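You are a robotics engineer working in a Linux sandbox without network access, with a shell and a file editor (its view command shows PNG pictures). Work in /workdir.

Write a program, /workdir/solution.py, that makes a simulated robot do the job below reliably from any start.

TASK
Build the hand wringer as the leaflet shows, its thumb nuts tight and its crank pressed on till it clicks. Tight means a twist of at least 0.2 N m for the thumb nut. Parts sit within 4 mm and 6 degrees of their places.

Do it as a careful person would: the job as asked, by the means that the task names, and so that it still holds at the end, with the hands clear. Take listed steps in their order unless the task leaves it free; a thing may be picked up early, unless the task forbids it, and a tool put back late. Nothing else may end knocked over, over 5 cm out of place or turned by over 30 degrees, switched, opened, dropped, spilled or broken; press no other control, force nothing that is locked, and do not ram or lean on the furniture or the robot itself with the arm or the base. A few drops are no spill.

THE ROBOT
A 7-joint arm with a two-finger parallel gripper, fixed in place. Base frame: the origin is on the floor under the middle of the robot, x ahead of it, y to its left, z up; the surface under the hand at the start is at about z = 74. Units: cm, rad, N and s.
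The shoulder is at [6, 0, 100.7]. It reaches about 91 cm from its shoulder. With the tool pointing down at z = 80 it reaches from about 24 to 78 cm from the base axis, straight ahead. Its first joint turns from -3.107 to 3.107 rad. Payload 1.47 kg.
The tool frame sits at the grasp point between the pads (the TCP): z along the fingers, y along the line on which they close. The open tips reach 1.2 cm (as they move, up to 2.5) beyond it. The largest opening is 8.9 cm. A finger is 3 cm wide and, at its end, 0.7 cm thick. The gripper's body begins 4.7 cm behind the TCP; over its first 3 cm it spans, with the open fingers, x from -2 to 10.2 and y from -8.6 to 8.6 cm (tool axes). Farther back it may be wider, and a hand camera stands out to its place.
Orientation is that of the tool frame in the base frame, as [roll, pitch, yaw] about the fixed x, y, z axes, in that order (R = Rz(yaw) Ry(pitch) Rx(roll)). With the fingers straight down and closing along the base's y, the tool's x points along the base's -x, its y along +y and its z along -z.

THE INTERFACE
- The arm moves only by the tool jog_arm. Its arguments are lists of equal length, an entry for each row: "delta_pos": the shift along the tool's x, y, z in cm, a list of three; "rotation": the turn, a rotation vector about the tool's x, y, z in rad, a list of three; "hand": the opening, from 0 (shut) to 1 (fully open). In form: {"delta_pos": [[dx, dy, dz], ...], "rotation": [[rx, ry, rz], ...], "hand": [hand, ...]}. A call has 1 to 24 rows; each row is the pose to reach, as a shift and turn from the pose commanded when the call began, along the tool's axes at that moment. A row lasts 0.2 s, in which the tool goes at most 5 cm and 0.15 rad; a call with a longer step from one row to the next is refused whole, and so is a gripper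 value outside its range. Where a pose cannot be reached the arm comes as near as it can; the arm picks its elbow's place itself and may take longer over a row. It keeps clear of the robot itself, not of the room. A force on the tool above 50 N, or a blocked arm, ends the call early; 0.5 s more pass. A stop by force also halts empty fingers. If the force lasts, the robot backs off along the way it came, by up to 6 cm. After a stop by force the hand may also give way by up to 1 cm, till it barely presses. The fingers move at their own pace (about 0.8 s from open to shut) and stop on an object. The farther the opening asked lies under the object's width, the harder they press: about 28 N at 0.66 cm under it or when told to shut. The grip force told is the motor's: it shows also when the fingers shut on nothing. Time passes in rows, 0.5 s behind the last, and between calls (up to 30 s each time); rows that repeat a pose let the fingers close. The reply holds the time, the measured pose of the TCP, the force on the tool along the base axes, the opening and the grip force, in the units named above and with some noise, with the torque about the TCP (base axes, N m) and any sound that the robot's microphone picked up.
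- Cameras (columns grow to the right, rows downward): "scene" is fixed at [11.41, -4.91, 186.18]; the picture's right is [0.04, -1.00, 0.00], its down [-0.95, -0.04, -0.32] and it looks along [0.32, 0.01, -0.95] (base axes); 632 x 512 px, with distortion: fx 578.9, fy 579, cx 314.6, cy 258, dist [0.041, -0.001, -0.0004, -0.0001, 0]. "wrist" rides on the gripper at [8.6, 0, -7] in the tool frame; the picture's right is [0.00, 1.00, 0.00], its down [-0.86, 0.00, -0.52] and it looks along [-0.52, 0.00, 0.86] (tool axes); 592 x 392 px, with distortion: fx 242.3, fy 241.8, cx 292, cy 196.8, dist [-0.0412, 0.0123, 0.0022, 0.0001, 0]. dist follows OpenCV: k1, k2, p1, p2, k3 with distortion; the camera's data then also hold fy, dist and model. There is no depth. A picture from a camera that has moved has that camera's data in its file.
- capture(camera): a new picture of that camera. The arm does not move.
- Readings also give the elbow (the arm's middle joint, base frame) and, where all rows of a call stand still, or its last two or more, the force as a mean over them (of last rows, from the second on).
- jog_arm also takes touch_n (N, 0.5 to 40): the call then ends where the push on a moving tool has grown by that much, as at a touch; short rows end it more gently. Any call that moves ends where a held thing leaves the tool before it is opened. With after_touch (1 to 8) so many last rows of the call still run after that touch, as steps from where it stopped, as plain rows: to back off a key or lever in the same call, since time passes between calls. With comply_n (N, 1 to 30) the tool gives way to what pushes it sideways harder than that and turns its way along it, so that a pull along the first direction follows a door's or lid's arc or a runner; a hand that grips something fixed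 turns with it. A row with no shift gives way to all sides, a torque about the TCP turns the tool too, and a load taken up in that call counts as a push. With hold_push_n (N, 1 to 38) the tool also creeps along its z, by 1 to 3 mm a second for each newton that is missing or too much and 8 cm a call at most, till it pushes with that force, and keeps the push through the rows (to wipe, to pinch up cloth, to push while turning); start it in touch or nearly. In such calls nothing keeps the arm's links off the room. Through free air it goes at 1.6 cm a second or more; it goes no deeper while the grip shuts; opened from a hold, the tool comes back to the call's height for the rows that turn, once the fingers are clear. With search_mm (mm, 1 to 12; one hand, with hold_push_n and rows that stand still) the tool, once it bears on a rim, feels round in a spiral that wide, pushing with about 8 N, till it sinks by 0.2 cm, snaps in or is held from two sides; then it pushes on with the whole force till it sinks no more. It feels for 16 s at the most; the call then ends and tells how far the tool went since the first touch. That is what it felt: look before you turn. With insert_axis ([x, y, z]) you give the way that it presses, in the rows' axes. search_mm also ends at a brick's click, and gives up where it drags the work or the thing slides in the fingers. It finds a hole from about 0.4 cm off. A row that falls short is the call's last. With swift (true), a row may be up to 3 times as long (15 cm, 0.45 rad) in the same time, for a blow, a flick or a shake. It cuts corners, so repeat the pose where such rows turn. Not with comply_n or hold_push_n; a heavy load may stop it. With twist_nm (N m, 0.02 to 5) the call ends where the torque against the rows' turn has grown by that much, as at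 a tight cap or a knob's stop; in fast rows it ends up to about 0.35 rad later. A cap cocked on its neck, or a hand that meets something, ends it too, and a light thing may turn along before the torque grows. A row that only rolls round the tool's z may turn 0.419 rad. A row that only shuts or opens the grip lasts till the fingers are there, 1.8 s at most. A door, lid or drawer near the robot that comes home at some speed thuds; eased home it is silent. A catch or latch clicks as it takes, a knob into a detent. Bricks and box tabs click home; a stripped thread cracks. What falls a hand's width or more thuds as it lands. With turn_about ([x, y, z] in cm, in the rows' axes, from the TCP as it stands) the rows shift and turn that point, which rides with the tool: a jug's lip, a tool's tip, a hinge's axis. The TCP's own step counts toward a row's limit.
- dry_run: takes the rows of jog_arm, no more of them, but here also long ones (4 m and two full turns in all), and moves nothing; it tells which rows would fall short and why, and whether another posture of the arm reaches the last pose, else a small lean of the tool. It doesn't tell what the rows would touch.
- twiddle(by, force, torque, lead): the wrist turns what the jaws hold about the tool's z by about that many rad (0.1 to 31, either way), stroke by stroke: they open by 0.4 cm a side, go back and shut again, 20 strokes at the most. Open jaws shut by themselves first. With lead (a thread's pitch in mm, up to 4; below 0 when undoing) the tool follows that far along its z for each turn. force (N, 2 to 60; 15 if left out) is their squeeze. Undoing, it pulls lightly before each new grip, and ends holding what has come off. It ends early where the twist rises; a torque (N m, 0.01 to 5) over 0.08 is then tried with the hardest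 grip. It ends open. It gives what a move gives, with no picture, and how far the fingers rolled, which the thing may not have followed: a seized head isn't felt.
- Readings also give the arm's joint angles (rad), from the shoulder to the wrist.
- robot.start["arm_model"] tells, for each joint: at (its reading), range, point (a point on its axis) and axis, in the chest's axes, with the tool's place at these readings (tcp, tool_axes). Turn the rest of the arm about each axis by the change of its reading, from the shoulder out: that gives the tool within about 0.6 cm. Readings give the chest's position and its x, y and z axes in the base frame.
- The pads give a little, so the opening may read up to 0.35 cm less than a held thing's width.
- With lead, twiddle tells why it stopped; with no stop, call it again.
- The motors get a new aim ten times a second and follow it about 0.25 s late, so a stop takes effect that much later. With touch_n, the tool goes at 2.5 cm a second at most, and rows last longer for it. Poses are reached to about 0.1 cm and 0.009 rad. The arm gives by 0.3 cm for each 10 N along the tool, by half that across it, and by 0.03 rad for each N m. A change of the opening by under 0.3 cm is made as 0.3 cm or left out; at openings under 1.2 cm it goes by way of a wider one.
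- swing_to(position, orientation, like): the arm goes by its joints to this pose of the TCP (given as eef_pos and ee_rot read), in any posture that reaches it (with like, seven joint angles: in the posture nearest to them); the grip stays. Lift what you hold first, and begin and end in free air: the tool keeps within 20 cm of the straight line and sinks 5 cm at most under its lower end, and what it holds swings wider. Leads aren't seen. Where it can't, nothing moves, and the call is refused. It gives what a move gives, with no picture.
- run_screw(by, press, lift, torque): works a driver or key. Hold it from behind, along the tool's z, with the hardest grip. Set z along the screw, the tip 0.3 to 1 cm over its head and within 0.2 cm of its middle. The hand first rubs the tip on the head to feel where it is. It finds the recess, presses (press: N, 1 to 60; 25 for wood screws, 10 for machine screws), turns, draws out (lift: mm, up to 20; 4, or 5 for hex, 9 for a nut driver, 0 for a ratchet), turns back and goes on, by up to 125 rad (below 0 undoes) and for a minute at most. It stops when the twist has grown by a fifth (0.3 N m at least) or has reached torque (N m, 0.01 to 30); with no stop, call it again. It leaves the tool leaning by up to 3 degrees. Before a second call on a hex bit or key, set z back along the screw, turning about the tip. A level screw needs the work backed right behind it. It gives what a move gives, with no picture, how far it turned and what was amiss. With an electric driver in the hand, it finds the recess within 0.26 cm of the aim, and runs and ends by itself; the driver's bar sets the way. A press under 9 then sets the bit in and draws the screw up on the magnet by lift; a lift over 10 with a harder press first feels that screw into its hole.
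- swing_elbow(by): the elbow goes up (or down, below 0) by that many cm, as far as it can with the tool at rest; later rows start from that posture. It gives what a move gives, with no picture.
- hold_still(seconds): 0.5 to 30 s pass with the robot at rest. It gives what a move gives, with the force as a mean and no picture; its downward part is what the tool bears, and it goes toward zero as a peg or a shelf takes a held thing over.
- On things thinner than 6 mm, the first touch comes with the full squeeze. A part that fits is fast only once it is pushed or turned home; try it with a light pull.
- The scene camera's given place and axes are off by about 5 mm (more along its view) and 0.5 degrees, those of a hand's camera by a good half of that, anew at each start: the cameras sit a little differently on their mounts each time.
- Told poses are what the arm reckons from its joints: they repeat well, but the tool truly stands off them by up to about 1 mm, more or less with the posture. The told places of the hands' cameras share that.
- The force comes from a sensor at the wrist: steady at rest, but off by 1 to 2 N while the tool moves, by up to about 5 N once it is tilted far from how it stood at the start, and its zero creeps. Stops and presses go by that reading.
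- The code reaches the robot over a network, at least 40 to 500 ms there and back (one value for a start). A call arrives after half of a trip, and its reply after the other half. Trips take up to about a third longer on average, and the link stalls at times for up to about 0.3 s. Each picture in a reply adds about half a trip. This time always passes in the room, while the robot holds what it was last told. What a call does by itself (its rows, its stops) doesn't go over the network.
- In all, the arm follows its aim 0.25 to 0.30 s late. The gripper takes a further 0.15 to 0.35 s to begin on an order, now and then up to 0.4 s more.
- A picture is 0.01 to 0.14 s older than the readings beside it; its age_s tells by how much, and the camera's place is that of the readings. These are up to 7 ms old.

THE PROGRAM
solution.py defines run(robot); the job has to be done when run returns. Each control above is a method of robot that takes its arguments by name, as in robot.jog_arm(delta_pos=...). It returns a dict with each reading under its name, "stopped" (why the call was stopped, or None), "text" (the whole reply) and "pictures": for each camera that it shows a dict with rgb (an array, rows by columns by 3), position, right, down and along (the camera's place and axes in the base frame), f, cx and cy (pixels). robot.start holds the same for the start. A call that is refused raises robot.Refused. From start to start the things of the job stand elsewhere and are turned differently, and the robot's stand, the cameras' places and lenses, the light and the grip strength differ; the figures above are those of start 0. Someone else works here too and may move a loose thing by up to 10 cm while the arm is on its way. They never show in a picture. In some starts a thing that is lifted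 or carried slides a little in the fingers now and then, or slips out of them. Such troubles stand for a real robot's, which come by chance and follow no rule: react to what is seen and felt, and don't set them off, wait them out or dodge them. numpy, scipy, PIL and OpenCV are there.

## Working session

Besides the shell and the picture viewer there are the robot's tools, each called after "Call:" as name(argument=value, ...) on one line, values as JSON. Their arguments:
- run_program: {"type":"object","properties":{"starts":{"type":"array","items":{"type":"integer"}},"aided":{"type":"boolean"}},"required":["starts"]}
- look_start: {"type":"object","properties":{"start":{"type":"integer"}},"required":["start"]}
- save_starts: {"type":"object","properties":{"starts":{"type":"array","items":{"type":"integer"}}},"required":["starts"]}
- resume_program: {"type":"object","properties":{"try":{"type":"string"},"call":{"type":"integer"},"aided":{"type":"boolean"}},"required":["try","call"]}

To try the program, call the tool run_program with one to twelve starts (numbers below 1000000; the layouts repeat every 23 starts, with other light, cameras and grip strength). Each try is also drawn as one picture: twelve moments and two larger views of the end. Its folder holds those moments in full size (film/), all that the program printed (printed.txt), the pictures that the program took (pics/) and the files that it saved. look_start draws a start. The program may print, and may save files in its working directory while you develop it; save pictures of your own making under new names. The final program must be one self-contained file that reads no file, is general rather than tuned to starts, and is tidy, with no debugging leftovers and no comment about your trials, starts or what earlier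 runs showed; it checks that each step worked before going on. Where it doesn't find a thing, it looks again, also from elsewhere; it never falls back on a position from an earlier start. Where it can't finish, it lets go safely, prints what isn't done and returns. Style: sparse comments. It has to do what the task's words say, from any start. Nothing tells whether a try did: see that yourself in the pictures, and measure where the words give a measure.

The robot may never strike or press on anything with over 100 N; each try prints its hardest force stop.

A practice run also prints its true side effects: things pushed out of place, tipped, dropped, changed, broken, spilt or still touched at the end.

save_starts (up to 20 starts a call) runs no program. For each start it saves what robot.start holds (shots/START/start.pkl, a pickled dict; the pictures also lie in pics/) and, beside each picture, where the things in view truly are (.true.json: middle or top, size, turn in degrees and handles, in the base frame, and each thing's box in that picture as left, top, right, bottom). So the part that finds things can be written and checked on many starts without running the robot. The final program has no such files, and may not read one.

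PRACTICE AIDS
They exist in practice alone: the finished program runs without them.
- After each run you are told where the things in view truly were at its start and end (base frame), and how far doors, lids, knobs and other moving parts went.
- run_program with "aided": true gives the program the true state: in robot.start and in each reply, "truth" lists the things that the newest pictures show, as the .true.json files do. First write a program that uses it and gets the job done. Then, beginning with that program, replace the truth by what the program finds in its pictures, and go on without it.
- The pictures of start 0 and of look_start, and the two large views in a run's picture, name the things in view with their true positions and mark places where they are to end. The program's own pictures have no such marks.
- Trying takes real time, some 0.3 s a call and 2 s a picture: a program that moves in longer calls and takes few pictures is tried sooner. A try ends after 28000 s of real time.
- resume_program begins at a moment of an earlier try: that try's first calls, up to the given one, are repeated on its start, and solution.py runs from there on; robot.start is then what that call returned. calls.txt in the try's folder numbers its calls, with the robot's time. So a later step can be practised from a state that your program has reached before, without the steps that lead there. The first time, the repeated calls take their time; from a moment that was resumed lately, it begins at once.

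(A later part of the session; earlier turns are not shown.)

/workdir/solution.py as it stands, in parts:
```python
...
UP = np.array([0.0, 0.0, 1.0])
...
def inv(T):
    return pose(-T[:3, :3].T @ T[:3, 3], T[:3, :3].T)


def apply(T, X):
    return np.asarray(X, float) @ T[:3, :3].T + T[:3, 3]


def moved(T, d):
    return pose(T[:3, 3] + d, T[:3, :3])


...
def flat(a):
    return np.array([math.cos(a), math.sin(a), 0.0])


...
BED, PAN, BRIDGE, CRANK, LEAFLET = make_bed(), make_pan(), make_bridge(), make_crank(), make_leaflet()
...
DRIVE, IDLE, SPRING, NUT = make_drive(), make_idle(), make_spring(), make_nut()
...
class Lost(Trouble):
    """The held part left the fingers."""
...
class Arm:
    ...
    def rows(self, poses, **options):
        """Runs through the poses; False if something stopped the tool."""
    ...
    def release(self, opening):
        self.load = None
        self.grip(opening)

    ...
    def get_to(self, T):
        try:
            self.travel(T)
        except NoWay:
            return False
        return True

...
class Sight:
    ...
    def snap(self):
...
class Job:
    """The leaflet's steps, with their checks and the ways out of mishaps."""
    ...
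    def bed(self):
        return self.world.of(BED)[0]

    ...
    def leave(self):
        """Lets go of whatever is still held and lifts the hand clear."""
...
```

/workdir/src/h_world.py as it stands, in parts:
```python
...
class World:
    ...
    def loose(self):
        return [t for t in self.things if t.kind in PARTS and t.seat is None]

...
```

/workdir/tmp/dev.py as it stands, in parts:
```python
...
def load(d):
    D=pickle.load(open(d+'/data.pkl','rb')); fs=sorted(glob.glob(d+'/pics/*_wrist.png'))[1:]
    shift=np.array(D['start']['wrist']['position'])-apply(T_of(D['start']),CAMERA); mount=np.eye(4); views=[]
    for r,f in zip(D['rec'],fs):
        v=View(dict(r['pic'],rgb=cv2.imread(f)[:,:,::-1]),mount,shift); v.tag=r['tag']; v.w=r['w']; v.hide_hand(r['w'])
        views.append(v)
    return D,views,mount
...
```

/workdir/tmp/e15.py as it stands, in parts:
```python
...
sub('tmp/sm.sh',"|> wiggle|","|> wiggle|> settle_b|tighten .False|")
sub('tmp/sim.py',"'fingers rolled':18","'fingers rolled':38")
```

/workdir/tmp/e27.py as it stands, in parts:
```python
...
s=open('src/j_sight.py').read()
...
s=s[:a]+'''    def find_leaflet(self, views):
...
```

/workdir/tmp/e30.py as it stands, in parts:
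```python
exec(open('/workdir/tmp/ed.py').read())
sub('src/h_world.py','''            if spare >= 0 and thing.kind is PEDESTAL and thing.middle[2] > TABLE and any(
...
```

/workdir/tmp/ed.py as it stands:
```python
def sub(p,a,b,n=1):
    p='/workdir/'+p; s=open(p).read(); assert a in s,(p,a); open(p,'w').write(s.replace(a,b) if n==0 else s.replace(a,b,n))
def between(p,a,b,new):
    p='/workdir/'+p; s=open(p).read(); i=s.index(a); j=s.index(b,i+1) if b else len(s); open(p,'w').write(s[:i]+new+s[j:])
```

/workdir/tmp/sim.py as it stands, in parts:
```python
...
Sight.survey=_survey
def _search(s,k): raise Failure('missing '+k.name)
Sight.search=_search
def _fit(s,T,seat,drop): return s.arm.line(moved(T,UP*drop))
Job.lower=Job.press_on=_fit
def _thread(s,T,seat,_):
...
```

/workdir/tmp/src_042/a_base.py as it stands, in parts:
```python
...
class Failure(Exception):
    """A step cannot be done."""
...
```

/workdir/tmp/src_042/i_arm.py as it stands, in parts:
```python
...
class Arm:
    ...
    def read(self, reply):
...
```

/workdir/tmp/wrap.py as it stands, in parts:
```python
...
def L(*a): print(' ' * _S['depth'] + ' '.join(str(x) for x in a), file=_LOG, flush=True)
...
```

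```bash
cd /workdir; export OMP_NUM_THREADS=1 OPENBLAS_NUM_THREADS=1
python3 - <<'EOF'
exec(open('/workdir/tmp/ed.py').read())
sub('tmp/sim.py',"def _search(s,k): raise Failure('missing '+k.name)\n","def _search(s,k):\n    if not [t for t in s.world.loose() if t.kind is k]: raise Failure('missing '+k.name)\nSight.look_around=lambda s,k,p:None\n")
EOF
(timeout 560 python3 tmp/sim.py 1 339 340 344 > tmp/o1.txt 2>&1 &) ; timeout 560 python3 tmp/sim.py 1 341 342 343 > tmp/o2.txt 2>&1; sleep 5; cat tmp/o1.txt tmp/o2.txt | head -90
```

```text
== 339 layout 17 seed 1 ok missing 0 calls 392 t1791 cpu81
    plan spring flips 1 [79. 15. 75.] 2.4+3.0 17s 
    plan thumb nut flips 1 [62. 17. 76.] None 0s 
    set down thumb nut flips 0 drop 0.8 2.3 
== 340 layout 18 seed 1 ok missing 0 calls 428 t1838 cpu79
    plan pedestal block flips 2 [ 40. -23.  77.] None 7s 
    plan pedestal block flips 2 [ 40. -23.  77.] 0.8+6.2 6s 
    set down pedestal block flips 1 drop 0 6.2 
    plan thumb nut flips 1 [ 44. -10.  75.] None 0s 
    plan thumb nut flips 1 [ 44. -10.  75.] 5.9+1.3 2s 
    set down thumb nut flips 0 drop 0.4 1.3 
== 344 layout 22 seed 1 ok missing 0 calls 398 t1782 cpu87
    plan pressure block flips 2 [51. 15. 77.] None 6s 
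    plan pressure block flips 2 [51. 15. 77.] 0.7+5.8 5s 
    set down pressure block flips 1 drop 0 5.8 
== 341 layout 19 seed 1 FAIL the bridge cannot be gripped bridge missing 0 calls 269 t493 cpu68
    plan pedestal block flips 1 [35. 34. 75.] 3.7+1.9 2s 
    JUMP line [ 0.45 -0.15  0.87  3.1   0.19 -0.77 -3.03] [-0.49 -0.65  1.65  3.06 -0.36 -0.98 -2.35] 
    plan bridge flips 0 [ 4. 83. 76.] None 5s 
    plan bridge flips 0 [ 4. 83. 76.] None 0s x27
    !! the bridge cannot be gripped ['fetch', 'step', 'step'] x14
== 342 layout 20 seed 1 ok missing 0 calls 434 t1857 cpu172
    plan pedestal block flips 0 [78.  5. 76.] 1.0+1.0 20s 
    plan spring flips 0 [78. 12. 76.] 1.5+0.9 23s 
    plan spring flips 0 [80. 22. 76.] 1.5+1.4 33s 
    plan thumb nut flips 2 [52. 26. 75.] None 1s 
    plan thumb nut flips 2 [52. 26. 75.] 2.7+8.8 28s 
    set down thumb nut flips 1 drop 0.8 8.8 
    plan thumb nut flips 1 [54. 14. 76.] None 0s 
    set down thumb nut flips 0 drop 0.8 3.2 
    plan crank flips 0 [76. 26. 76.] None 1s 
    set down crank flips 0 drop 0 0.0 
== 343 layout 21 seed 1 ok missing 1 calls 383 t1500 cpu102
    plan pedestal block flips 2 [48. 35. 76.] None 12s 
    plan pedestal block flips 2 [48. 35. 76.] 0.6+6.1 7s 
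    set down pedestal block flips 1 drop 0 6.1 
    plan wooden block flips 1 [55. 19. 76.] 2.5+4.1 10s 
    SHORT line _fit [ 3.03 -0.8  -2.03  3.06  0.26 -1.64  2.5 ] 
```

```bash
cd /workdir; cat > tmp/drop.py <<'EOF'


# dev only: lets go of the held part near the bed, to exercise the recovery code
_D = dict(rng=None, used=False)
_lu, _st = Job.line_up, Job.step
def _line_up(self, seat, put, offset):
    put = _lu(self, seat, put, offset)
    arm, rng = self.arm, _D['rng']; kind = arm.load.kind
    p = {NUT: .75, SPRING: .6, BRIDGE: .5, CRANK: .7, PAN: .3, DRIVE: .2, IDLE: .2}.get(kind, .3)
    if _D['used'] or rng.random() > p:
        _D['used'] = True
        return put
    _D['used'] = True; m = rng.random()
    d = np.zeros(3) if m < .4 else UP * rng.uniform(2, 4) if m < .6 else UP * rng.uniform(2, 5) + flat(rng.uniform(0, 6.3)) * rng.uniform(2, 10)
    if kind is CRANK: d = d + UP * 6 * (m > .4)
    if d.any() and not arm.get_to(moved(arm.aim, d)): return _lu(self, seat, put, offset)
    L('!! DROP', kind.name, d, 'bed frame', apply(inv(self.bed.T), arm.load.middle))
    lost = arm.load; arm.release(arm.width + 0.7); arm.rows([arm.aim] * 3)
    raise Lost(lost)
def _step(self, kind, seat):
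    if _D['rng'] is None: _D['rng'] = np.random.default_rng(int(abs(self.robot.start['eef_pos'][0]) * 1000))
    _D['used'] = False
    try: _st(self, kind, seat)
    except Failure as e:
        L('!! GAVE UP', kind.name, e); self.sight.snap()
        if kind is not NUT: raise
        self.leave()
Job.line_up, Job.step = _line_up, _step
Job.check_nuts = lambda s: None
EOF
cat src/*.py tmp/wrap.py tmp/drop.py > solution.py; python3 -c "import runpy; runpy.run_path('solution.py')" && echo ok; rm -f log.txt
```

```text
ok
```

Call:
run_program(starts=[368,369,370,371,372,373,374,375,376,377,378,379], aided=true)

```text
start 368: the program ran to its end; ended at 2354 s after 868 calls; force stops 0; side effects: none; picture: runs/044_start368/film.png
truly, at the start (base frame, cm): wringer bed middle [47.5, -1.4, 82.5], turned 135.0 degrees; drip pan middle [46.8, 34.7, 75.7], turned 1.0 degrees; pedestal block middle [35.0, -28.8, 77.4], turned -2.0 degrees; wooden block middle [40.5, -28.8, 76.9], turned -2.0 degrees; pressure block middle [46.0, -28.8, 76.7], turned -2.0 degrees; pedestal block middle [35.0, -41.2, 77.4], turned 2.0 degrees; wooden block middle [40.5, -41.2, 76.9], turned 2.0 degrees; pressure block middle [46.0, -41.2, 76.7], turned 2.0 degrees; drive roller middle [47.3, 21.1, 76.9], turned -89.0 degrees; idle roller middle [47.0, 28.1, 76.9], turned -89.0 degrees; wringer bridge middle [46.6, 42.7, 76.2], turned 1.0 degrees; pressure spring middle [30.7, -19.9, 75.2], turned 59.0 degrees; pressure spring middle [52.8, -38.4, 76.1], turned -160.0 degrees; pressure spring middle [51.2, -34.6, 76.1], turned 170.0 degrees; pressure spring middle [52.1, -51.3, 75.2], turned -67.0 degrees; thumb nut middle [49.6, -19.6, 74.8], turned -103.0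 degrees
truly, at the end (base frame, cm): wringer bed middle [47.5, -1.4, 82.5], turned 135.0 degrees; drip pan middle [47.6, -1.3, 76.9], turned -46.0 degrees; pedestal block middle [39.5, 6.8, 78.6], turned 134.0 degrees; wooden block middle [55.7, -9.6, 83.1], turned 135.0 degrees; pressure block middle [39.4, 6.9, 87.0], turned -45.0 degrees; pedestal block middle [55.6, -9.6, 78.6], turned 135.0 degrees; wooden block middle [39.5, 6.9, 83.1], turned 135.0 degrees; pressure block middle [55.7, -9.6, 87.0], turned 135.0 degrees; drive roller middle [48.6, -2.5, 81.1], turned -135.0 degrees; idle roller middle [47.6, -1.4, 85.2], turned -135.0 degrees; wringer bridge middle [47.6, -1.3, 90.7], turned -45.0 degrees; pressure spring middle [57.8, -7.5, 88.2], turned -45.0 degrees; pressure spring middle [41.5, 8.9, 88.2], turned 55.0 degrees; pressure spring middle [53.5, -11.7, 88.2], turned 116.0 degrees; pressure spring middle [37.3, 4.8, 88.2], turned 101.0 degrees; thumb nut middle [41.6, 8.9, 91.0], turned -37.0 degrees

start 369: the program ran to its end; ended at 874 s after 418 calls; force stops 0; side effects: wr press0 on the floor; picture: runs/044_start369/film.png
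truly, at the start (base frame, cm): wringer bed middle [29.7, 38.8, 82.5], turned 122.0 degrees; drip pan middle [9.6, 70.7, 75.7], turned 42.0 degrees; pedestal block middle [45.1, 18.5, 77.4], turned 43.0 degrees; wooden block middle [49.0, 22.4, 76.9], turned 43.0 degrees; pressure block middle [76.6, 17.6, 76.3], turned -167.0 degrees; pedestal block middle [53.9, 9.8, 77.4], turned 47.0 degrees; wooden block middle [57.8, 13.7, 76.9], turned 47.0 degrees; pressure block middle [61.7, 17.5, 76.7], turned 47.0 degrees; drive roller middle [18.9, 60.7, 76.9], turned -48.0 degrees; idle roller middle [14.1, 65.8, 76.9], turned -48.0 degrees; wringer bridge middle [4.3, 76.6, 76.2], turned 42.0 degrees; pressure spring middle [53.9, 40.0, 75.2], turned 125.0 degrees; pressure spring middle [57.1, 23.5, 76.1], turned -168.0 degrees; pressure spring middle [74.5, 27.9, 76.1], turned 86.0 degrees; pressure spring middle [72.8, 25.1, 76.1], turned -142.0 degrees; thumb nut middle [58.5, 35.9, 75.7], turned -45.0 degrees
truly, at the end (base frame, cm): wringer bed middle [29.7, 38.8, 82.5], turned 122.0 degrees; drip pan middle [29.7, 38.9, 76.9], turned 122.0 degrees; pedestal block middle [35.8, 29.0, 78.6], turned -58.0 degrees; wooden block middle [23.6, 48.6, 83.1], turned -58.0 degrees; pressure block middle [-131.9, -42.9, 1.1], turned 86.0 degrees; pedestal block middle [23.6, 48.6, 78.6], turned 123.0 degrees; wooden block middle [35.8, 29.0, 83.1], turned 123.0 degrees; pressure block middle [35.8, 29.0, 87.0], turned 122.0 degrees; drive roller middle [28.8, 40.3, 81.1], turned 32.0 degrees; idle roller middle [29.7, 38.8, 85.2], turned 32.0 degrees; wringer bridge middle [4.3, 76.6, 76.2], turned 42.0 degrees; pressure spring middle [53.9, 40.0, 75.2], turned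 125.0 degrees; pressure spring middle [57.1, 23.5, 76.1], turned -168.0 degrees; pressure spring middle [74.5, 27.9, 76.1], turned 86.0 degrees; pressure spring middle [72.8, 25.1, 76.1], turned -142.0 degrees; thumb nut middle [58.5, 35.9, 75.7], turned -45.0 degrees
Not done (the pressure block is nowhere to be seen): pressure block, spring, spring, spring, spring, bridge, thumb nut, thumb nut, thumb nut, thumb nut, crank

start 370: the program ran to its end; ended at 733 s after 299 calls; force stops 0; side effects: wr wood1 on the floor; picture: runs/044_start370/film.png
truly, at the start (base frame, cm): wringer bed middle [38.9, 41.1, 82.5], turned -37.0 degrees; drip pan middle [9.0, 63.9, 75.7], turned 47.0 degrees; pedestal block middle [49.2, 15.3, 77.4], turned -161.0 degrees; wooden block middle [77.8, 10.6, 75.1], turned 137.0 degrees; pressure block middle [52.9, 19.2, 76.7], turned 43.0 degrees; pedestal block middle [53.9, 2.7, 77.4], turned 47.0 degrees; wooden block middle [57.8, 6.6, 76.9], turned 47.0 degrees; pressure block middle [61.7, 10.5, 76.7], turned 47.0 degrees; drive roller middle [19.1, 54.7, 76.9], turned -43.0 degrees; idle roller middle [13.9, 59.4, 76.9], turned -43.0 degrees; wringer bridge middle [3.2, 69.3, 76.2], turned 47.0 degrees; pressure spring middle [46.5, 24.5, 74.7], turned -116.0 degrees; pressure spring middle [65.9, 12.9, 76.1], turned 55.0 degrees; pressure spring middle [59.3, 16.8, 76.1], turned -130.0 degrees; pressure spring middle [62.2, -2.5, 75.2], turned 144.0 degrees; thumb nut middle [58.5, 28.9, 75.7], turned -45.0 degrees
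truly, at the end (base frame, cm): wringer bed middle [38.9, 41.1, 82.5], turned -37.0 degrees; drip pan middle [38.9, 41.0, 76.9], turned -37.0 degrees; pedestal block middle [29.7, 48.0, 78.6], turned 144.0 degrees; wooden block middle [29.6, 48.0, 83.1], turned -37.0 degrees; pressure block middle [52.9, 19.2, 76.7], turned 43.0 degrees; pedestal block middle [48.1, 34.1, 78.6], turned 143.0 degrees; wooden block middle [36.4, -48.6, 1.1], turned 54.0 degrees; pressure block middle [61.7, 10.5, 76.7], turned 47.0 degrees; drive roller middle [40.2, 40.0, 81.1], turned -127.0 degrees; idle roller middle [13.9, 59.4, 76.9], turned -43.0 degrees; wringer bridge middle [3.2, 69.3, 76.2], turned 47.0 degrees; pressure spring middle [46.5, 24.5, 74.7], turned -116.0 degrees; pressure spring middle [65.9, 12.9, 76.1], turned 55.0 degrees; pressure spring middle [59.3, 16.8, 76.1], turned -130.0 degrees; pressure spring middle [62.2, -2.5, 75.2], turned 144.0 degrees; thumb nut middle [58.5, 28.9, 75.7], turned -45.0 degrees
Not done (the wooden block is nowhere to be seen): wooden block, idle roller, pressure block, pressure block, spring, spring, spring, spring, bridge, thumb nut, thumb nut, thumb nut, thumb nut, crank

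start 371: the program ran to its end; ended at 2093 s after 815 calls; force stops 0; side effects: none; picture: runs/044_start371/film.png
truly, at the start (base frame, cm): wringer bed middle [48.2, 8.2, 82.5], turned -95.0 degrees; drip pan middle [47.0, 42.8, 75.7], turned -1.0 degrees; pedestal block middle [35.0, -18.8, 77.4], turned -2.0 degrees; wooden block middle [40.5, -18.8, 76.9], turned -2.0 degrees; pressure block middle [46.0, -18.8, 76.7], turned -2.0 degrees; pedestal block middle [33.6, -32.8, 77.4], turned 177.0 degrees; wooden block middle [40.5, -31.2, 76.9], turned 2.0 degrees; pressure block middle [46.0, -31.2, 76.7], turned 2.0 degrees; drive roller middle [46.9, 29.2, 76.9], turned -91.0 degrees; idle roller middle [46.9, 36.2, 76.9], turned -91.0 degrees; wringer bridge middle [47.1, 50.8, 76.2], turned -1.0 degrees; pressure spring middle [54.9, -15.4, 76.1], turned -61.0 degrees; pressure spring middle [49.6, -23.8, 76.1], turned 141.0 degrees; pressure spring middle [53.2, -31.6, 76.1], turned 109.0 degrees; pressure spring middle [39.9, -40.9, 75.2], turned 163.0 degrees; thumb nut middle [46.1, -11.1, 75.0], turned -151.0 degrees
truly, at the end (base frame, cm): wringer bed middle [48.2, 8.3, 82.5], turned -95.0 degrees; drip pan middle [48.2, 8.2, 76.9], turned -96.0 degrees; pedestal block middle [49.4, 19.7, 78.6], turned 85.0 degrees; wooden block middle [49.4, 19.8, 83.1], turned 85.0 degrees; pressure block middle [47.2, -3.3, 87.0], turned -95.0 degrees; pedestal block middle [47.2, -3.2, 78.6], turned -95.0 degrees; wooden block middle [47.2, -3.3, 83.1], turned 85.0 degrees; pressure block middle [49.4, 19.8, 87.0], turned 85.0 degrees; drive roller middle [48.4, 9.8, 81.1], turned -5.0 degrees; idle roller middle [48.3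, 8.3, 85.2], turned 175.0 degrees; wringer bridge middle [48.3, 8.3, 90.7], turned 85.0 degrees; pressure spring middle [52.4, 19.4, 88.2], turned 147.0 degrees; pressure spring middle [46.3, 19.9, 88.2], turned 112.0 degrees; pressure spring middle [50.1, -3.5, 88.2], turned 86.0 degrees; pressure spring middle [44.1, -2.9, 88.2], turned -112.0 degrees; thumb nut middle [44.2, -2.9, 91.0], turned -89.0 degrees

start 372: the program ran to its end; ended at 1794 s after 795 calls; force stops 0; side effects: none; picture: runs/044_start372/film.png
truly, at the start (base frame, cm): wringer bed middle [26.9, 44.4, 82.5], turned 48.0 degrees; drip pan middle [4.6, 71.8, 75.7], turned 45.0 degrees; pedestal block middle [38.0, 18.5, 77.4], turned 43.0 degrees; wooden block middle [41.9, 22.4, 76.9], turned 43.0 degrees; pressure block middle [71.1, 19.4, 76.3], turned 28.0 degrees; pedestal block middle [46.8, 9.8, 77.4], turned 47.0 degrees; wooden block middle [50.7, 13.7, 76.9], turned 47.0 degrees; pressure block middle [54.6, 17.5, 76.7], turned 47.0 degrees; drive roller middle [14.3, 62.3, 76.9], turned -45.0 degrees; idle roller middle [9.2, 67.1, 76.9], turned -45.0 degrees; wringer bridge middle [-1.1, 77.4, 76.2], turned 45.0 degrees; pressure spring middle [30.7, 19.5, 75.2], turned -144.0 degrees; pressure spring middle [65.4, 28.2, 76.1], turned -40.0 degrees; pressure spring middle [48.2, 25.2, 76.1], turned -178.0 degrees; pressure spring middle [65.0, 18.5, 76.1], turned -179.0 degrees; thumb nut middle [48.8, 36.8, 75.7], turned 46.0 degrees
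truly, at the end (base frame, cm): wringer bed middle [26.9, 44.4, 82.5], turned 48.0 degrees; drip pan middle [26.9, 44.5, 76.9], turned 48.0 degrees; pressure block middle [19.1, 35.8, 87.0], turned 48.0 degrees; pedestal block middle [34.7, 52.9, 78.6], turned -132.0 degrees; wooden block middle [34.7, 52.9, 83.1], turned -132.0 degrees; pressure block middle [34.7, 52.9, 87.0], turned -132.0 degrees; drive roller middle [25.8, 43.2, 81.1], turned 138.0 degrees; idle roller middle [27.0, 44.3, 85.2], turned -42.0 degrees; wringer bridge middle [31.0, 48.1, 89.6], turned 49.0 degrees; pressure spring middle [21.4, 33.8, 88.2], turned -73.0 degrees; pressure spring middle [36.8, 50.8, 88.2], turned 12.0 degrees; pressure spring middle [17.0, 37.8, 88.2], turned -85.0 degrees; thumb nut middle [48.8, 36.8, 75.7], turned 46.0 degrees; thumb nut middle [55.4, 29.6, 75.7], turned 120.0 degrees; thumb nut middle [59.7, 27.7, 75.7], turned -45.0 degrees; thumb nut middle [53.7, -1.3, 74.8], turned -13.0 degrees
Not done (the bridge is nowhere to be seen): bridge, thumb nut, thumb nut, thumb nut, thumb nut, crank

start 373: the program ran to its end; ended at 2065 s after 892 calls; force stops 0; side effects: wr nut2 on the floor; picture: runs/044_start373/film.png
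truly, at the start (base frame, cm): wringer bed middle [36.5, 33.2, 82.5], turned -51.0 degrees; drip pan middle [15.6, 64.1, 75.7], turned 44.0 degrees; pedestal block middle [52.4, 8.3, 77.4], turned 153.0 degrees; wooden block middle [68.5, -2.9, 76.5], turned 103.0 degrees; pressure block middle [61.4, 19.0, 76.7], turned -145.0 degrees; pedestal block middle [61.0, 2.7, 77.4], turned 47.0 degrees; wooden block middle [64.8, 6.6, 76.9], turned 47.0 degrees; pressure block middle [68.7, 10.5, 76.7], turned 47.0 degrees; drive roller middle [25.1, 54.4, 76.9], turned -46.0 degrees; idle roller middle [20.2, 59.4, 76.9], turned -46.0 degrees; wringer bridge middle [10.1, 69.9, 76.2], turned 44.0 degrees; pressure spring middle [56.3, 0.7, 75.2], turned 172.0 degrees; pressure spring middle [80.4, 20.2, 76.1], turned 145.0 degrees; pressure spring middle [70.8, 17.9, 76.1], turned 93.0 degrees; pressure spring middle [74.2, 12.8, 76.1], turned -45.0 degrees; thumb nut middle [63.3, 27.8, 75.7], turned 66.0 degrees
truly, at the end (base frame, cm): wringer bed middle [36.5, 33.2, 82.5], turned -51.0 degrees; drip pan middle [36.7, 33.2, 76.9], turned 129.0 degrees; pedestal block middle [29.3, 42.1, 78.6], turned 130.0 degrees; wooden block middle [29.3, 42.1, 83.1], turned 129.0 degrees; pressure block middle [43.9, 24.3, 87.0], turned -51.0 degrees; pedestal block middle [43.9, 24.2, 78.6], turned 129.0 degrees; wooden block middle [43.9, 24.3, 83.1], turned 130.0 degrees; pressure block middle [29.3, 42.1, 87.0], turned 129.0 degrees; drive roller middle [35.6, 34.3, 81.1], turned 39.0 degrees; idle roller middle [36.6, 33.2, 85.2], turned 39.0 degrees; wringer bridge middle [36.5, 33.2, 90.7], turned 129.0 degrees; pressure spring middle [27.0, 40.2, 88.2], turned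 171.0 degrees; pressure spring middle [46.2, 26.2, 88.2], turned 166.0 degrees; pressure spring middle [31.6, 44.0, 88.2], turned 89.0 degrees; pressure spring middle [41.6, 22.4, 88.2], turned 55.0 degrees; thumb nut middle [41.5, 22.4, 91.0], turned 2.0 degrees

start 374: the program ran to its end; ended at 2471 s after 906 calls; force stops 0; side effects: wr nut0 was dropped, not set down; wr idle was dropped, not set down; wr nut2 was dropped, not set down; wr bridge was dropped, not set down; picture: runs/044_start374/film.png
truly, at the start (base frame, cm): wringer bed middle [43.3, 36.6, 82.5], turned -143.0 degrees; drip pan middle [18.7, 64.7, 75.7], turned 45.0 degrees; pedestal block middle [74.8, 4.5, 76.5], turned 141.0 degrees; wooden block middle [52.6, 8.2, 76.9], turned -32.0 degrees; pressure block middle [60.0, 19.2, 76.7], turned 43.0 degrees; pedestal block middle [61.0, 2.7, 77.4], turned 47.0 degrees; wooden block middle [63.9, 8.9, 76.9], turned 44.0 degrees; pressure block middle [68.7, 10.5, 76.7], turned 47.0 degrees; drive roller middle [28.5, 55.2, 76.9], turned -45.0 degrees; idle roller middle [23.4, 60.0, 76.9], turned -45.0 degrees; wringer bridge middle [13.1, 70.4, 76.2], turned 45.0 degrees; pressure spring middle [54.1, 26.5, 75.2], turned 170.0 degrees; pressure spring middle [67.0, 18.8, 76.1], turned -79.0 degrees; pressure spring middle [70.1, 16.9, 76.1], turned -45.0 degrees; pressure spring middle [77.1, 12.5, 76.1], turned -79.0 degrees; thumb nut middle [62.6, 29.0, 75.7], turned -169.0 degrees
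truly, at the end (base frame, cm): wringer bed middle [43.3, 36.6, 82.5], turned -144.0 degrees; drip pan middle [43.3, 36.8, 76.9], turned 36.0 degrees; pedestal block middle [52.6, 43.5, 78.6], turned 36.0 degrees; wooden block middle [52.5, 43.6, 83.1], turned 36.0 degrees; pressure block middle [52.5, 43.6, 87.0], turned -144.0 degrees; pedestal block middle [34.1, 29.8, 78.6], turned -143.0 degrees; wooden block middle [34.0, 29.9, 83.1], turned -143.0 degrees; pressure block middle [33.9, 29.8, 87.0], turned -143.0 degrees; drive roller middle [42.0, 35.7, 81.1], turned -54.0 degrees; idle roller middle [43.3, 36.7, 85.2], turned -53.0 degrees; wringer bridge middle [43.2, 36.7, 90.7], turned 37.0 degrees; pressure spring middle [35.7, 27.4, 88.2], turned 83.0 degrees; pressure spring middle [54.3, 41.1, 88.2], turned -99.0 degrees; pressure spring middle [32.2, 32.2, 88.2], turned 144.0 degrees; pressure spring middle [50.7, 45.9, 88.2], turned 141.0 degrees; thumb nut middle [35.8, 27.4, 91.0], turned -116.0 degrees

start 375: the program ran to its end; ended at 1257 s after 679 calls; force stops 0; side effects: wr spring2 on the floor; picture: runs/044_start375/film.png
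truly, at the start (base frame, cm): wringer bed middle [34.1, 46.0, 82.5], turned 126.0 degrees; drip pan middle [15.2, 75.3, 75.7], turned 45.0 degrees; pedestal block middle [48.6, 22.1, 77.4], turned 43.0 degrees; wooden block middle [52.5, 26.0, 76.9], turned 43.0 degrees; pressure block middle [69.1, 10.8, 76.3], turned 51.0 degrees; pedestal block middle [57.4, 13.3, 77.4], turned 47.0 degrees; wooden block middle [61.3, 17.2, 76.9], turned 47.0 degrees; pressure block middle [65.2, 21.1, 76.7], turned 47.0 degrees; drive roller middle [24.9, 65.8, 76.9], turned -45.0 degrees; idle roller middle [19.9, 70.6, 76.9], turned -45.0 degrees; wringer bridge middle [9.5, 81.0, 76.2], turned 45.0 degrees; pressure spring middle [54.3, 10.5, 75.2], turned -57.0 degrees; pressure spring middle [62.4, 31.6, 76.1], turned -45.0 degrees; pressure spring middle [65.8, 25.7, 76.1], turned 117.0 degrees; pressure spring middle [77.9, 27.2, 76.1], turned -111.0 degrees; thumb nut middle [42.6, 27.7, 74.8], turned -122.0 degrees
truly, at the end (base frame, cm): wringer bed middle [34.1, 46.0, 82.5], turned 126.0 degrees; drip pan middle [34.1, 45.9, 76.9], turned 126.0 degrees; pedestal block middle [27.3, 55.3, 78.6], turned -54.0 degrees; wooden block middle [27.3, 55.3, 83.1], turned -54.0 degrees; pressure block middle [27.2, 55.3, 87.0], turned 126.0 degrees; pedestal block middle [40.9, 36.7, 78.6], turned 127.0 degrees; wooden block middle [40.8, 36.7, 83.1], turned 126.0 degrees; pressure block middle [40.8, 36.6, 87.0], turned 126.0 degrees; drive roller middle [33.1, 47.3, 81.1], turned 36.0 degrees; idle roller middle [34.1, 46.0, 85.2], turned 36.0 degrees; wringer bridge middle [9.5, 80.9, 76.2], turned 45.0 degrees; pressure spring middle [38.5, 34.9, 88.2], turned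 52.0 degrees; pressure spring middle [24.9, 53.5, 88.2], turned -98.0 degrees; pressure spring middle [10.2, 24.2, 0.7], turned -105.0 degrees; pressure spring middle [43.3, 38.4, 88.2], turned -94.0 degrees; thumb nut middle [42.6, 27.7, 74.8], turned -122.0 degrees
Not done (the spring is nowhere to be seen): spring, bridge, thumb nut, thumb nut, thumb nut, thumb nut, crank

start 376: the program ran to its end; ended at 1745 s after 873 calls; force stops 0; side effects: wr wood1 was dropped, not set down; wr wood0 was dropped, not set down; wr pan was dropped, not set down; wr press0 was dropped, not set down; picture: runs/044_start376/film.png
truly, at the start (base frame, cm): wringer bed middle [48.1, 8.7, 82.5], turned -158.0 degrees; drip pan middle [47.5, 42.5, 75.7], turned 0.0 degrees; pedestal block middle [33.1, -20.0, 77.4], turned 85.0 degrees; wooden block middle [40.5, -18.8, 76.9], turned -2.0 degrees; pressure block middle [52.6, -42.0, 75.8], turned 63.0 degrees; pedestal block middle [35.0, -31.2, 77.4], turned 2.0 degrees; wooden block middle [40.5, -31.2, 76.9], turned 2.0 degrees; pressure block middle [46.0, -31.2, 76.7], turned 2.0 degrees; drive roller middle [47.7, 28.9, 76.9], turned -90.0 degrees; idle roller middle [47.5, 35.9, 76.9], turned -90.0 degrees; wringer bridge middle [47.4, 50.5, 76.2], turned 0.0 degrees; pressure spring middle [51.8, -10.3, 74.7], turned 90.0 degrees; pressure spring middle [50.3, -32.5, 76.1], turned 64.0 degrees; pressure spring middle [44.7, -23.2, 76.1], turned -35.0 degrees; pressure spring middle [41.7, -37.8, 76.1], turned -129.0 degrees; thumb nut middle [35.8, -9.9, 75.3], turned 177.0 degrees
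truly, at the end (base frame, cm): wringer bed middle [48.1, 8.7, 82.5], turned -158.0 degrees; drip pan middle [48.1, 8.8, 76.9], turned 22.0 degrees; pedestal block middle [37.5, 4.4, 78.6], turned -158.0 degrees; wooden block middle [37.3, 4.5, 83.1], turned -158.0 degrees; pressure block middle [37.3, 4.5, 87.0], turned 22.0 degrees; pedestal block middle [58.8, 13.0, 78.6], turned -158.0 degrees; wooden block middle [58.8, 13.1, 83.1], turned -158.0 degrees; pressure block middle [58.8, 13.0, 87.0], turned -157.0 degrees; drive roller middle [46.7, 8.2, 81.1], turned 112.0 degrees; idle roller middle [48.1, 8.8, 85.2], turned -68.0 degrees; wringer bridge middle [47.4, 50.5, 76.2], turned 0.0 degrees; pressure spring middle [59.9, 10.2, 88.2], turned 141.0 degrees; pressure spring middle [38.6, 1.6, 88.2], turned -110.0 degrees; thumb nut middle [35.8, -9.9, 75.3], turned 177.0 degrees; thumb nut middle [56.8, -21.8, 75.7], turned -90.0 degrees; thumb nut middle [55.4, -31.7, 75.7], turned -91.0 degrees
Not done (the spring is nowhere to be seen): spring, bridge, thumb nut, thumb nut, thumb nut, thumb nut, crank

start 377: the program ran to its end; ended at 2036 s after 784 calls; force stops 0; side effects: none; picture: runs/044_start377/film.png
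truly, at the start (base frame, cm): wringer bed middle [49.0, 12.0, 82.5], turned 158.0 degrees; drip pan middle [49.0, 47.5, 75.7], turned 0.0 degrees; pedestal block middle [35.0, -13.8, 77.4], turned -2.0 degrees; wooden block middle [38.6, -36.9, 76.5], turned 1.0 degrees; pressure block middle [46.0, -13.8, 76.7], turned -2.0 degrees; pedestal block middle [35.0, -26.2, 77.4], turned 2.0 degrees; wooden block middle [40.5, -26.2, 76.9], turned 2.0 degrees; pressure block middle [46.0, -26.2, 76.7], turned 2.0 degrees; drive roller middle [49.2, 33.9, 76.9], turned -90.0 degrees; idle roller middle [49.0, 40.9, 76.9], turned -90.0 degrees; wringer bridge middle [49.0, 55.5, 76.2], turned 0.0 degrees; pressure spring middle [30.0, -25.5, 75.2], turned 157.0 degrees; pressure spring middle [51.9, -19.3, 76.1], turned -125.0 degrees; pressure spring middle [49.7, -26.0, 76.1], turned 2.0 degrees; pressure spring middle [53.3, -32.9, 76.1], turned -103.0 degrees; thumb nut middle [52.4, -7.6, 75.7], turned -140.0 degrees
truly, at the end (base frame, cm): wringer bed middle [49.0, 12.0, 82.5], turned 158.0 degrees; drip pan middle [49.1, 12.0, 76.9], turned -22.0 degrees; pedestal block middle [59.7, 7.7, 78.6], turned 158.0 degrees; wooden block middle [38.3, 16.4, 83.1], turned 158.0 degrees; pressure block middle [38.3, 16.4, 87.0], turned 158.0 degrees; pedestal block middle [38.3, 16.3, 78.6], turned 158.0 degrees; wooden block middle [59.7, 7.7, 83.1], turned 158.0 degrees; pressure block middle [59.8, 7.6, 87.0], turned 158.0 degrees; drive roller middle [47.6, 12.6, 81.1], turned 68.0 degrees; idle roller middle [49.0, 12.0, 85.2], turned -112.0 degrees; wringer bridge middle [49.1, 12.0, 90.7], turned -22.0 degrees; pressure spring middle [39.5, 19.1, 88.2],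 turned 29.0 degrees; pressure spring middle [58.5, 4.9, 88.2], turned -172.0 degrees; pressure spring middle [37.2, 13.5, 88.2], turned 94.0 degrees; pressure spring middle [60.8, 10.4, 88.2], turned 62.0 degrees; thumb nut middle [39.5, 19.1, 91.0], turned -143.0 degrees

start 378: the program ran to its end; ended at 3265 s after 1175 calls; force stops 0; side effects: wr drive was dropped, not set down; wr nut3 was dropped, not set down; wr foot0 was dropped, not set down; wr wood0 was dropped, not set down; wr nut2 was dropped, not set down; picture: runs/044_start378/film.png
truly, at the start (base frame, cm): wringer bed middle [29.0, 31.9, 82.5], turned -34.0 degrees; drip pan middle [8.4, 63.2, 75.7], turned 45.0 degrees; pedestal block middle [45.1, 11.5, 77.4], turned 43.0 degrees; wooden block middle [49.0, 15.4, 76.9], turned 43.0 degrees; pressure block middle [52.9, 19.2, 76.7], turned 43.0 degrees; pedestal block middle [53.9, 2.7, 77.4], turned 47.0 degrees; wooden block middle [57.8, 6.6, 76.9], turned 47.0 degrees; pressure block middle [61.7, 10.5, 76.7], turned 47.0 degrees; drive roller middle [18.1, 53.7, 76.9], turned -45.0 degrees; idle roller middle [13.1, 58.5, 76.9], turned -45.0 degrees; wringer bridge middle [2.8, 68.9, 76.2], turned 45.0 degrees; pressure spring middle [50.2, -0.6, 75.2], turned 170.0 degrees; pressure spring middle [73.5, 19.7, 76.1], turned -37.0 degrees; pressure spring middle [70.1, 17.1, 76.1], turned 168.0 degrees; pressure spring middle [63.4, -0.7, 75.2], turned -57.0 degrees; thumb nut middle [54.4, 27.9, 75.7], turned -44.0 degrees
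truly, at the end (base frame, cm): wringer bed middle [29.0, 31.9, 82.5], turned -34.0 degrees; drip pan middle [29.1, 32.0, 76.9], turned 146.0 degrees; pedestal block middle [38.6, 25.5, 78.6], turned 146.0 degrees; wooden block middle [19.5, 38.5, 83.1], turned -34.0 degrees; pressure block middle [38.6, 25.5, 87.0], turned 146.0 degrees; pedestal block middle [19.4, 38.4, 78.6], turned 146.0 degrees; wooden block middle [38.6, 25.5, 83.1], turned 146.0 degrees; pressure block middle [19.6, 38.5, 87.0], turned 147.0 degrees; drive roller middle [27.8, 32.8, 81.1], turned -124.0 degrees; idle roller middle [29.0, 32.1, 85.2], turned 56.0 degrees; wringer bridge middle [28.9, 31.9, 90.7], turned 146.0 degrees; pressure spring middle [21.2, 40.8, 88.2], turned 102.0 degrees; pressure spring middle [17.8, 35.9, 88.2], turned 0.0 degrees; pressure spring middle [40.2, 28.0, 88.2], turned -168.0 degrees; pressure spring middle [36.9, 23.0, 88.2], turned -154.0 degrees; thumb nut middle [17.8, 35.9, 91.0], turned 36.0 degrees

start 379: the program ran to its end; ended at 759 s after 283 calls; force stops 0; side effects: wr wood1 on the floor; picture: runs/044_start379/film.png
truly, at the start (base frame, cm): wringer bed middle [41.7, 7.1, 82.5], turned 0.0 degrees; drip pan middle [48.1, 51.8, 75.7], turned 1.0 degrees; pedestal block middle [35.0, -8.8, 77.4], turned -2.0 degrees; wooden block middle [40.5, -8.8, 76.9], turned -2.0 degrees; pressure block middle [39.3, -31.3, 75.8], turned -87.0 degrees; pedestal block middle [33.8, -20.8, 77.4], turned -110.0 degrees; wooden block middle [40.5, -21.2, 76.9], turned 2.0 degrees; pressure block middle [46.0, -21.2, 76.7], turned 2.0 degrees; drive roller middle [48.5, 38.2, 76.9], turned -89.0 degrees; idle roller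 middle [48.2, 45.2, 76.9], turned -89.0 degrees; wringer bridge middle [47.9, 59.8, 76.2], turned 1.0 degrees; pressure spring middle [46.0, -3.7, 76.1], turned 116.0 degrees; pressure spring middle [51.0, -21.4, 76.1], turned -158.0 degrees; pressure spring middle [47.1, -14.2, 76.1], turned 168.0 degrees; pressure spring middle [57.1, -32.0, 75.2], turned 5.0 degrees; thumb nut middle [55.4, -4.0, 75.7], turned -134.0 degrees
truly, at the end (base frame, cm): wringer bed middle [41.7, 7.1, 82.5], turned 0.0 degrees; drip pan middle [41.7, 7.2, 76.9], turned 0.0 degrees; pedestal block middle [53.2, 7.1, 78.6], turned -180.0 degrees; wooden block middle [30.2, 7.1, 83.1], turned -180.0 degrees; pressure block middle [39.3, -31.3, 75.8], turned -87.0 degrees; pedestal block middle [30.3, 7.1, 78.6], turned 0.0 degrees; wooden block middle [27.7, 6.7, 1.1], turned -15.0 degrees; pressure block middle [46.0, -21.2, 76.7], turned 2.0 degrees; drive roller middle [43.4, 7.1, 81.1], turned -90.0 degrees; idle roller middle [48.2, 45.2, 76.9], turned -89.0 degrees; wringer bridge middle [47.9, 59.8, 76.2], turned 1.0 degrees; pressure spring middle [46.0, -3.7, 76.1], turned 116.0 degrees; pressure spring middle [51.0, -21.4, 76.1], turned -158.0 degrees; pressure spring middle [47.1, -14.2, 76.1], turned 168.0 degrees; pressure spring middle [57.1, -32.0, 75.2], turned 5.0 degrees; thumb nut middle [55.4, -4.0, 75.7], turned -134.0 degrees
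Not done (the wooden block is nowhere to be seen): wooden block, idle roller, pressure block, pressure block, spring, spring, spring, spring, bridge, thumb nut, thumb nut, thumb nut, thumb nut, crank
```

```bash
cd /workdir; for n in 368 369 370 371 372 373 374 375 376 377 378 379; do f=runs/044_start$n/log.txt; echo "== $n $(tail -1 $f)"; awk '/^STEP/{s=$2" "$3" @"$NF; if(p) print "      -> calls " $NF-c; c=$NF; p=0} /!! DROP/{sub(/^ +/,""); print "  " s " | " substr($0,9,100); p=1} /!!/ && !/DROP/ && !/Lost/ {sub(/^ +/,""); print "      " substr($0,1,90)} /^ *search /{n++}' $f | uniq -c | sed 's/^ *1 //' | cut -c1-130; done | head -220
```

```text
== 368 END real 3828 cpu 298 rss 280
  pressure block @212 | pressure block [ 3.95 -1.5   2.64] bed frame [-7.59  1.7  22.38]
      -> calls 56
      !! mount Trouble the pressure block has slid in the fingers
  spring [-11.5 @414 | spring [-2.17 -3.53  4.64] bed frame [-10.5   -0.92  23.82]
      -> calls 61
  spring [11.5 @475 | spring [0.   0.   3.07] bed frame [11.44 -2.9  22.2 ]
      -> calls 35
  thumb nut @557 | thumb nut [0. 0. 0.] bed frame [-11.44  -3.    18.81]
      -> calls 53
  thumb nut @610 | thumb nut [-1.55  2.07  3.77] bed frame [ 8.92  3.39 22.45]
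      -> calls 82
  thumb nut @692 | thumb nut [0. 0. 0.] bed frame [-11.49   2.99  18.81]
      -> calls 52
  thumb nut @744 | thumb nut [0.   0.   2.62] bed frame [11.58 -3.05 21.4 ]
      -> calls 76
== 369 END real 1437 cpu 264 rss 241
  pedestal block @85 | pedestal block [0. 0. 0.] bed frame [11.54  0.01 20.51]
      -> calls 37
  wooden block @145 | wooden block [0. 0. 0.] bed frame [-11.48   0.06  19.93]
      -> calls 33
  pressure block @230 | pressure block [0. 0. 0.] bed frame [-11.52  -0.03  19.81]
      -> calls 33
  pressure block @263 | pressure block [-3.62 -2.61  4.78] bed frame [11.24  4.43 24.6 ]
      !! search Failure the pressure block is nowhere to be seen
      !! GAVE UP pressure block the pressure block is nowhere to be seen
== 370 END real 1225 cpu 263 rss 251
  pedestal block @56 | pedestal block [0.   0.   2.33] bed frame [-11.5   -0.01  22.8 ]
      -> calls 39
  wooden block @174 | wooden block [-0.94 -4.91  4.99] bed frame [13.66 -4.53 25.03]
      !! search Failure the wooden block is nowhere to be seen
      !! GAVE UP wooden block the wooden block is nowhere to be seen
== 371 END real 3504 cpu 227 rss 234
  drip pan @21 | drip pan [0. 0. 0.] bed frame [ 0.02 -0.07 18.78]
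      -> calls 47
      !! pick Trouble the spring has been moved
  spring [-11.5 @282 | spring [1.54 9.6  3.81] bed frame [-1.82 -3.62 23.01]
      -> calls 68
  spring [11.5 @350 | spring [0. 0. 0.] bed frame [11.5   3.06 19.19]
      -> calls 50
  thumb nut @507 | thumb nut [-3.12 -4.44  3.21] bed frame [ 6.69  5.74 22.04]
      -> calls 63
  thumb nut @570 | thumb nut [0. 0. 0.] bed frame [-11.52   3.01  18.86]
      -> calls 72
  thumb nut @642 | thumb nut [5.37 6.45 3.17] bed frame [18.53 -7.79 21.88]
      -> calls 121
== 372 END real 2417 cpu 233 rss 234
  pedestal block @87 | pedestal block [0.   0.   3.37] bed frame [11.53 -0.02 23.87]
      -> calls 38
  drive roller @125 | drive roller [0. 0. 0.] bed frame [ 1.66  0.06 20.06]
      -> calls 142
  pressure block @363 | pressure block [ 5.31 -3.87  2.77] bed frame [10.79  6.5  22.56]
      !! mount Trouble the pressure block has slid in the fingers
      -> calls 93
  spring [-11.5 @456 | spring [0.   0.   3.54] bed frame [-11.41  -3.01  22.64]
      -> calls 64
  spring [-11.5 @560 | spring [0. 0. 0.] bed frame [-11.56   3.05  19.11]
      -> calls 32
  bridge [ @617 | bridge [4.18 3.96 2.98] bed frame [-5.74  0.44 22.28]
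      !! search Failure the bridge is nowhere to be seen
      !! GAVE UP bridge the bridge is nowhere to be seen
== 373 END real 3526 cpu 350 rss 244
  pressure block @244 | pressure block [0. 0. 0.] bed frame [11.51  0.04 19.85]
      -> calls 32
  spring [-11.5 @276 | spring [0. 0. 0.] bed frame [-11.49  -3.02  19.13]
      -> calls 33
  spring [-11.5 @338 | spring [-7.78  0.34  3.56] bed frame [-6.23  8.79 22.77]
      -> calls 62
  bridge [ @425 | bridge [0.   0.   2.85] bed frame [ 0.02  0.11 22.27]
      -> calls 34
  thumb nut @459 | thumb nut [-4.08 -3.48  3.23] bed frame [-11.54   2.37  22.09]
      -> calls 140
  thumb nut @599 | thumb nut [0.   0.   2.04] bed frame [11.56  2.95 20.9 ]
      -> calls 62
      !! search Failure the thumb nut is nowhere to be seen
      !! GAVE UP thumb nut the thumb nut is nowhere to be seen
== 374 END real 4045 cpu 289 rss 237
  wooden block @153 | wooden block [0. 0. 0.] bed frame [11.45 -0.01 20.05]
      -> calls 34
  idle roller @187 | idle roller [-0.96 -4.73  2.24] bed frame [ 3.64  3.24 22.33]
      -> calls 49
  spring [-11.5 @287 | spring [0.   0.   2.14] bed frame [-11.41  -3.05  21.27]
      -> calls 70
  spring [11.5 @357 | spring [0.   0.   2.43] bed frame [11.57  3.06 21.55]
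      -> calls 35
  bridge [ @441 | bridge [-2.57  6.41  3.76] bed frame [-1.78 -6.77 23.12]
      -> calls 53
  thumb nut @494 | thumb nut [ 4.53 -4.14  3.01] bed frame [-12.68   3.06  21.81]
      -> calls 72
  thumb nut @624 | thumb nut [0. 0. 0.] bed frame [-11.51   2.94  18.83]
      -> calls 72
  crank [15.1 @775 | crank [-2.23  8.6  10.41] bed frame [17.5  -6.4  16.13]
== 375 END real 1799 cpu 316 rss 249
  pedestal block @92 | pedestal block [0. 0. 0.] bed frame [11.44  0.02 20.56]
      -> calls 36
  wooden block @156 | wooden block [0. 0. 0.] bed frame [-11.54   0.02  20.09]
      -> calls 33
  spring [-11.5 @289 | spring [2.41 1.02 4.86] bed frame [-12.1   -5.46  24.03]
      -> calls 61
      !! mount Trouble the spring has slid in the fingers
  spring [-11.5 @424 | spring [-1.45 -2.11  2.7 ] bed frame [-12.34   5.43  21.87]
      -> calls 75
      !! search Failure the spring is nowhere to be seen
      !! GAVE UP spring the spring is nowhere to be seen
== 376 END real 2337 cpu 353 rss 246
  drip pan @20 | drip pan [0. 0. 0.] bed frame [-0.03 -0.   18.74]
      -> calls 68
  wooden block @254 | wooden block [0. 0. 0.] bed frame [-11.54   0.1   20.02]
      -> calls 34
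  wooden block @288 | wooden block [0. 0. 0.] bed frame [11.46  0.08 20.03]
      -> calls 40
  pressure block @349 | pressure block [ 3.6  -6.66  2.56] bed frame [-12.33   7.66  22.24]
      -> calls 54
  spring [-11.5 @588 | spring [5.67 4.39 2.93] bed frame [-18.4    1.08  22.12]
      -> calls 55
  spring [11.5 @643 | spring [3.46 3.59 2.55] bed frame [ 6.99 -5.   21.73]
      !! search Failure the spring is nowhere to be seen
      !! GAVE UP spring the spring is nowhere to be seen
== 377 END real 3427 cpu 236 rss 235
  pedestal block @80 | pedestal block [0. 0. 0.] bed frame [11.47 -0.12 20.51]
      -> calls 34
  wooden block @140 | wooden block [0. 0. 0.] bed frame [-11.52   0.01  19.99]
      -> calls 32
  wooden block @172 | wooden block [1.92 0.6  2.29] bed frame [ 9.86 -1.23 22.35]
      -> calls 56
      !! pick Trouble the pressure block was not gripped
  pressure block @250 | pressure block [0.   0.   3.47] bed frame [-11.42   0.14  23.17]
      -> calls 48
  spring [-11.5 @330 | spring [0. 0. 0.] bed frame [-11.43  -2.89  19.18]
      -> calls 32
  spring [11.5 @362 | spring [0. 0. 0.] bed frame [11.39  2.98 19.12]
      -> calls 31
  spring [-11.5 @393 | spring [0.   0.   2.36] bed frame [-11.57   2.94  21.51]
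      -> calls 32
  thumb nut @507 | thumb nut [0. 0. 0.] bed frame [11.48  3.   18.82]
      -> calls 51
  thumb nut @558 | thumb nut [0. 0. 0.] bed frame [-11.35   3.09  18.68]
      -> calls 45
  thumb nut @603 | thumb nut [0.   0.   3.74] bed frame [11.45 -3.12 22.59]
      -> calls 52
  crank [15.1 @655 | crank [0.59 6.96 9.61] bed frame [22.92 -4.35 16.66]
== 378 END real 5317 cpu 290 rss 268
  pedestal block @62 | pedestal block [0. 0. 0.] bed frame [-11.51  -0.08  20.54]
      -> calls 38
  drive roller @125 | drive roller [ 1.1  -3.72  3.36] bed frame [-1.36  2.49 23.41]
      !! mount Trouble the drive roller does not go on
      -> calls 210
  wooden block @335 | wooden block [7.94 3.11 3.32] bed frame [-16.35  -7.02  23.38]
      -> calls 57
  spring [-11.5 @498 | spring [-2.8   3.21  4.  ] bed frame [-7.31 -3.99 23.18]
      -> calls 66
  spring [-11.5 @590 | spring [0. 0. 0.] bed frame [-11.42   3.06  19.14]
      -> calls 62
  spring [11.5 @652 | spring [-3.75 -7.5   3.31] bed frame [10.43  5.22 22.48]
      -> calls 63
  bridge [ @715 | bridge [0. 0. 0.] bed frame [ 0.01  0.08 19.3 ]
      -> calls 34
  thumb nut @749 | thumb nut [-1.57 -1.74  4.38] bed frame [-11.16  -0.67  23.21]
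      -> calls 77
  thumb nut @861 | thumb nut [ 3.4  -0.67  4.26] bed frame [-14.65   1.66  23.08]
      -> calls 117
  crank [15.1 @1034 | crank [0. 0. 0.] bed frame [20.77  2.31  7.01]
      !! pick Trouble the crank was not gripped
== 379 END real 1302 cpu 264 rss 242
  wooden block @132 | wooden block [-1.8  -1.13  2.08] bed frame [-13.28  -1.06  22.1 ]
      -> calls 64
      !! search Failure the wooden block is nowhere to be seen
      !! GAVE UP wooden block the wooden block is nowhere to be seen
```

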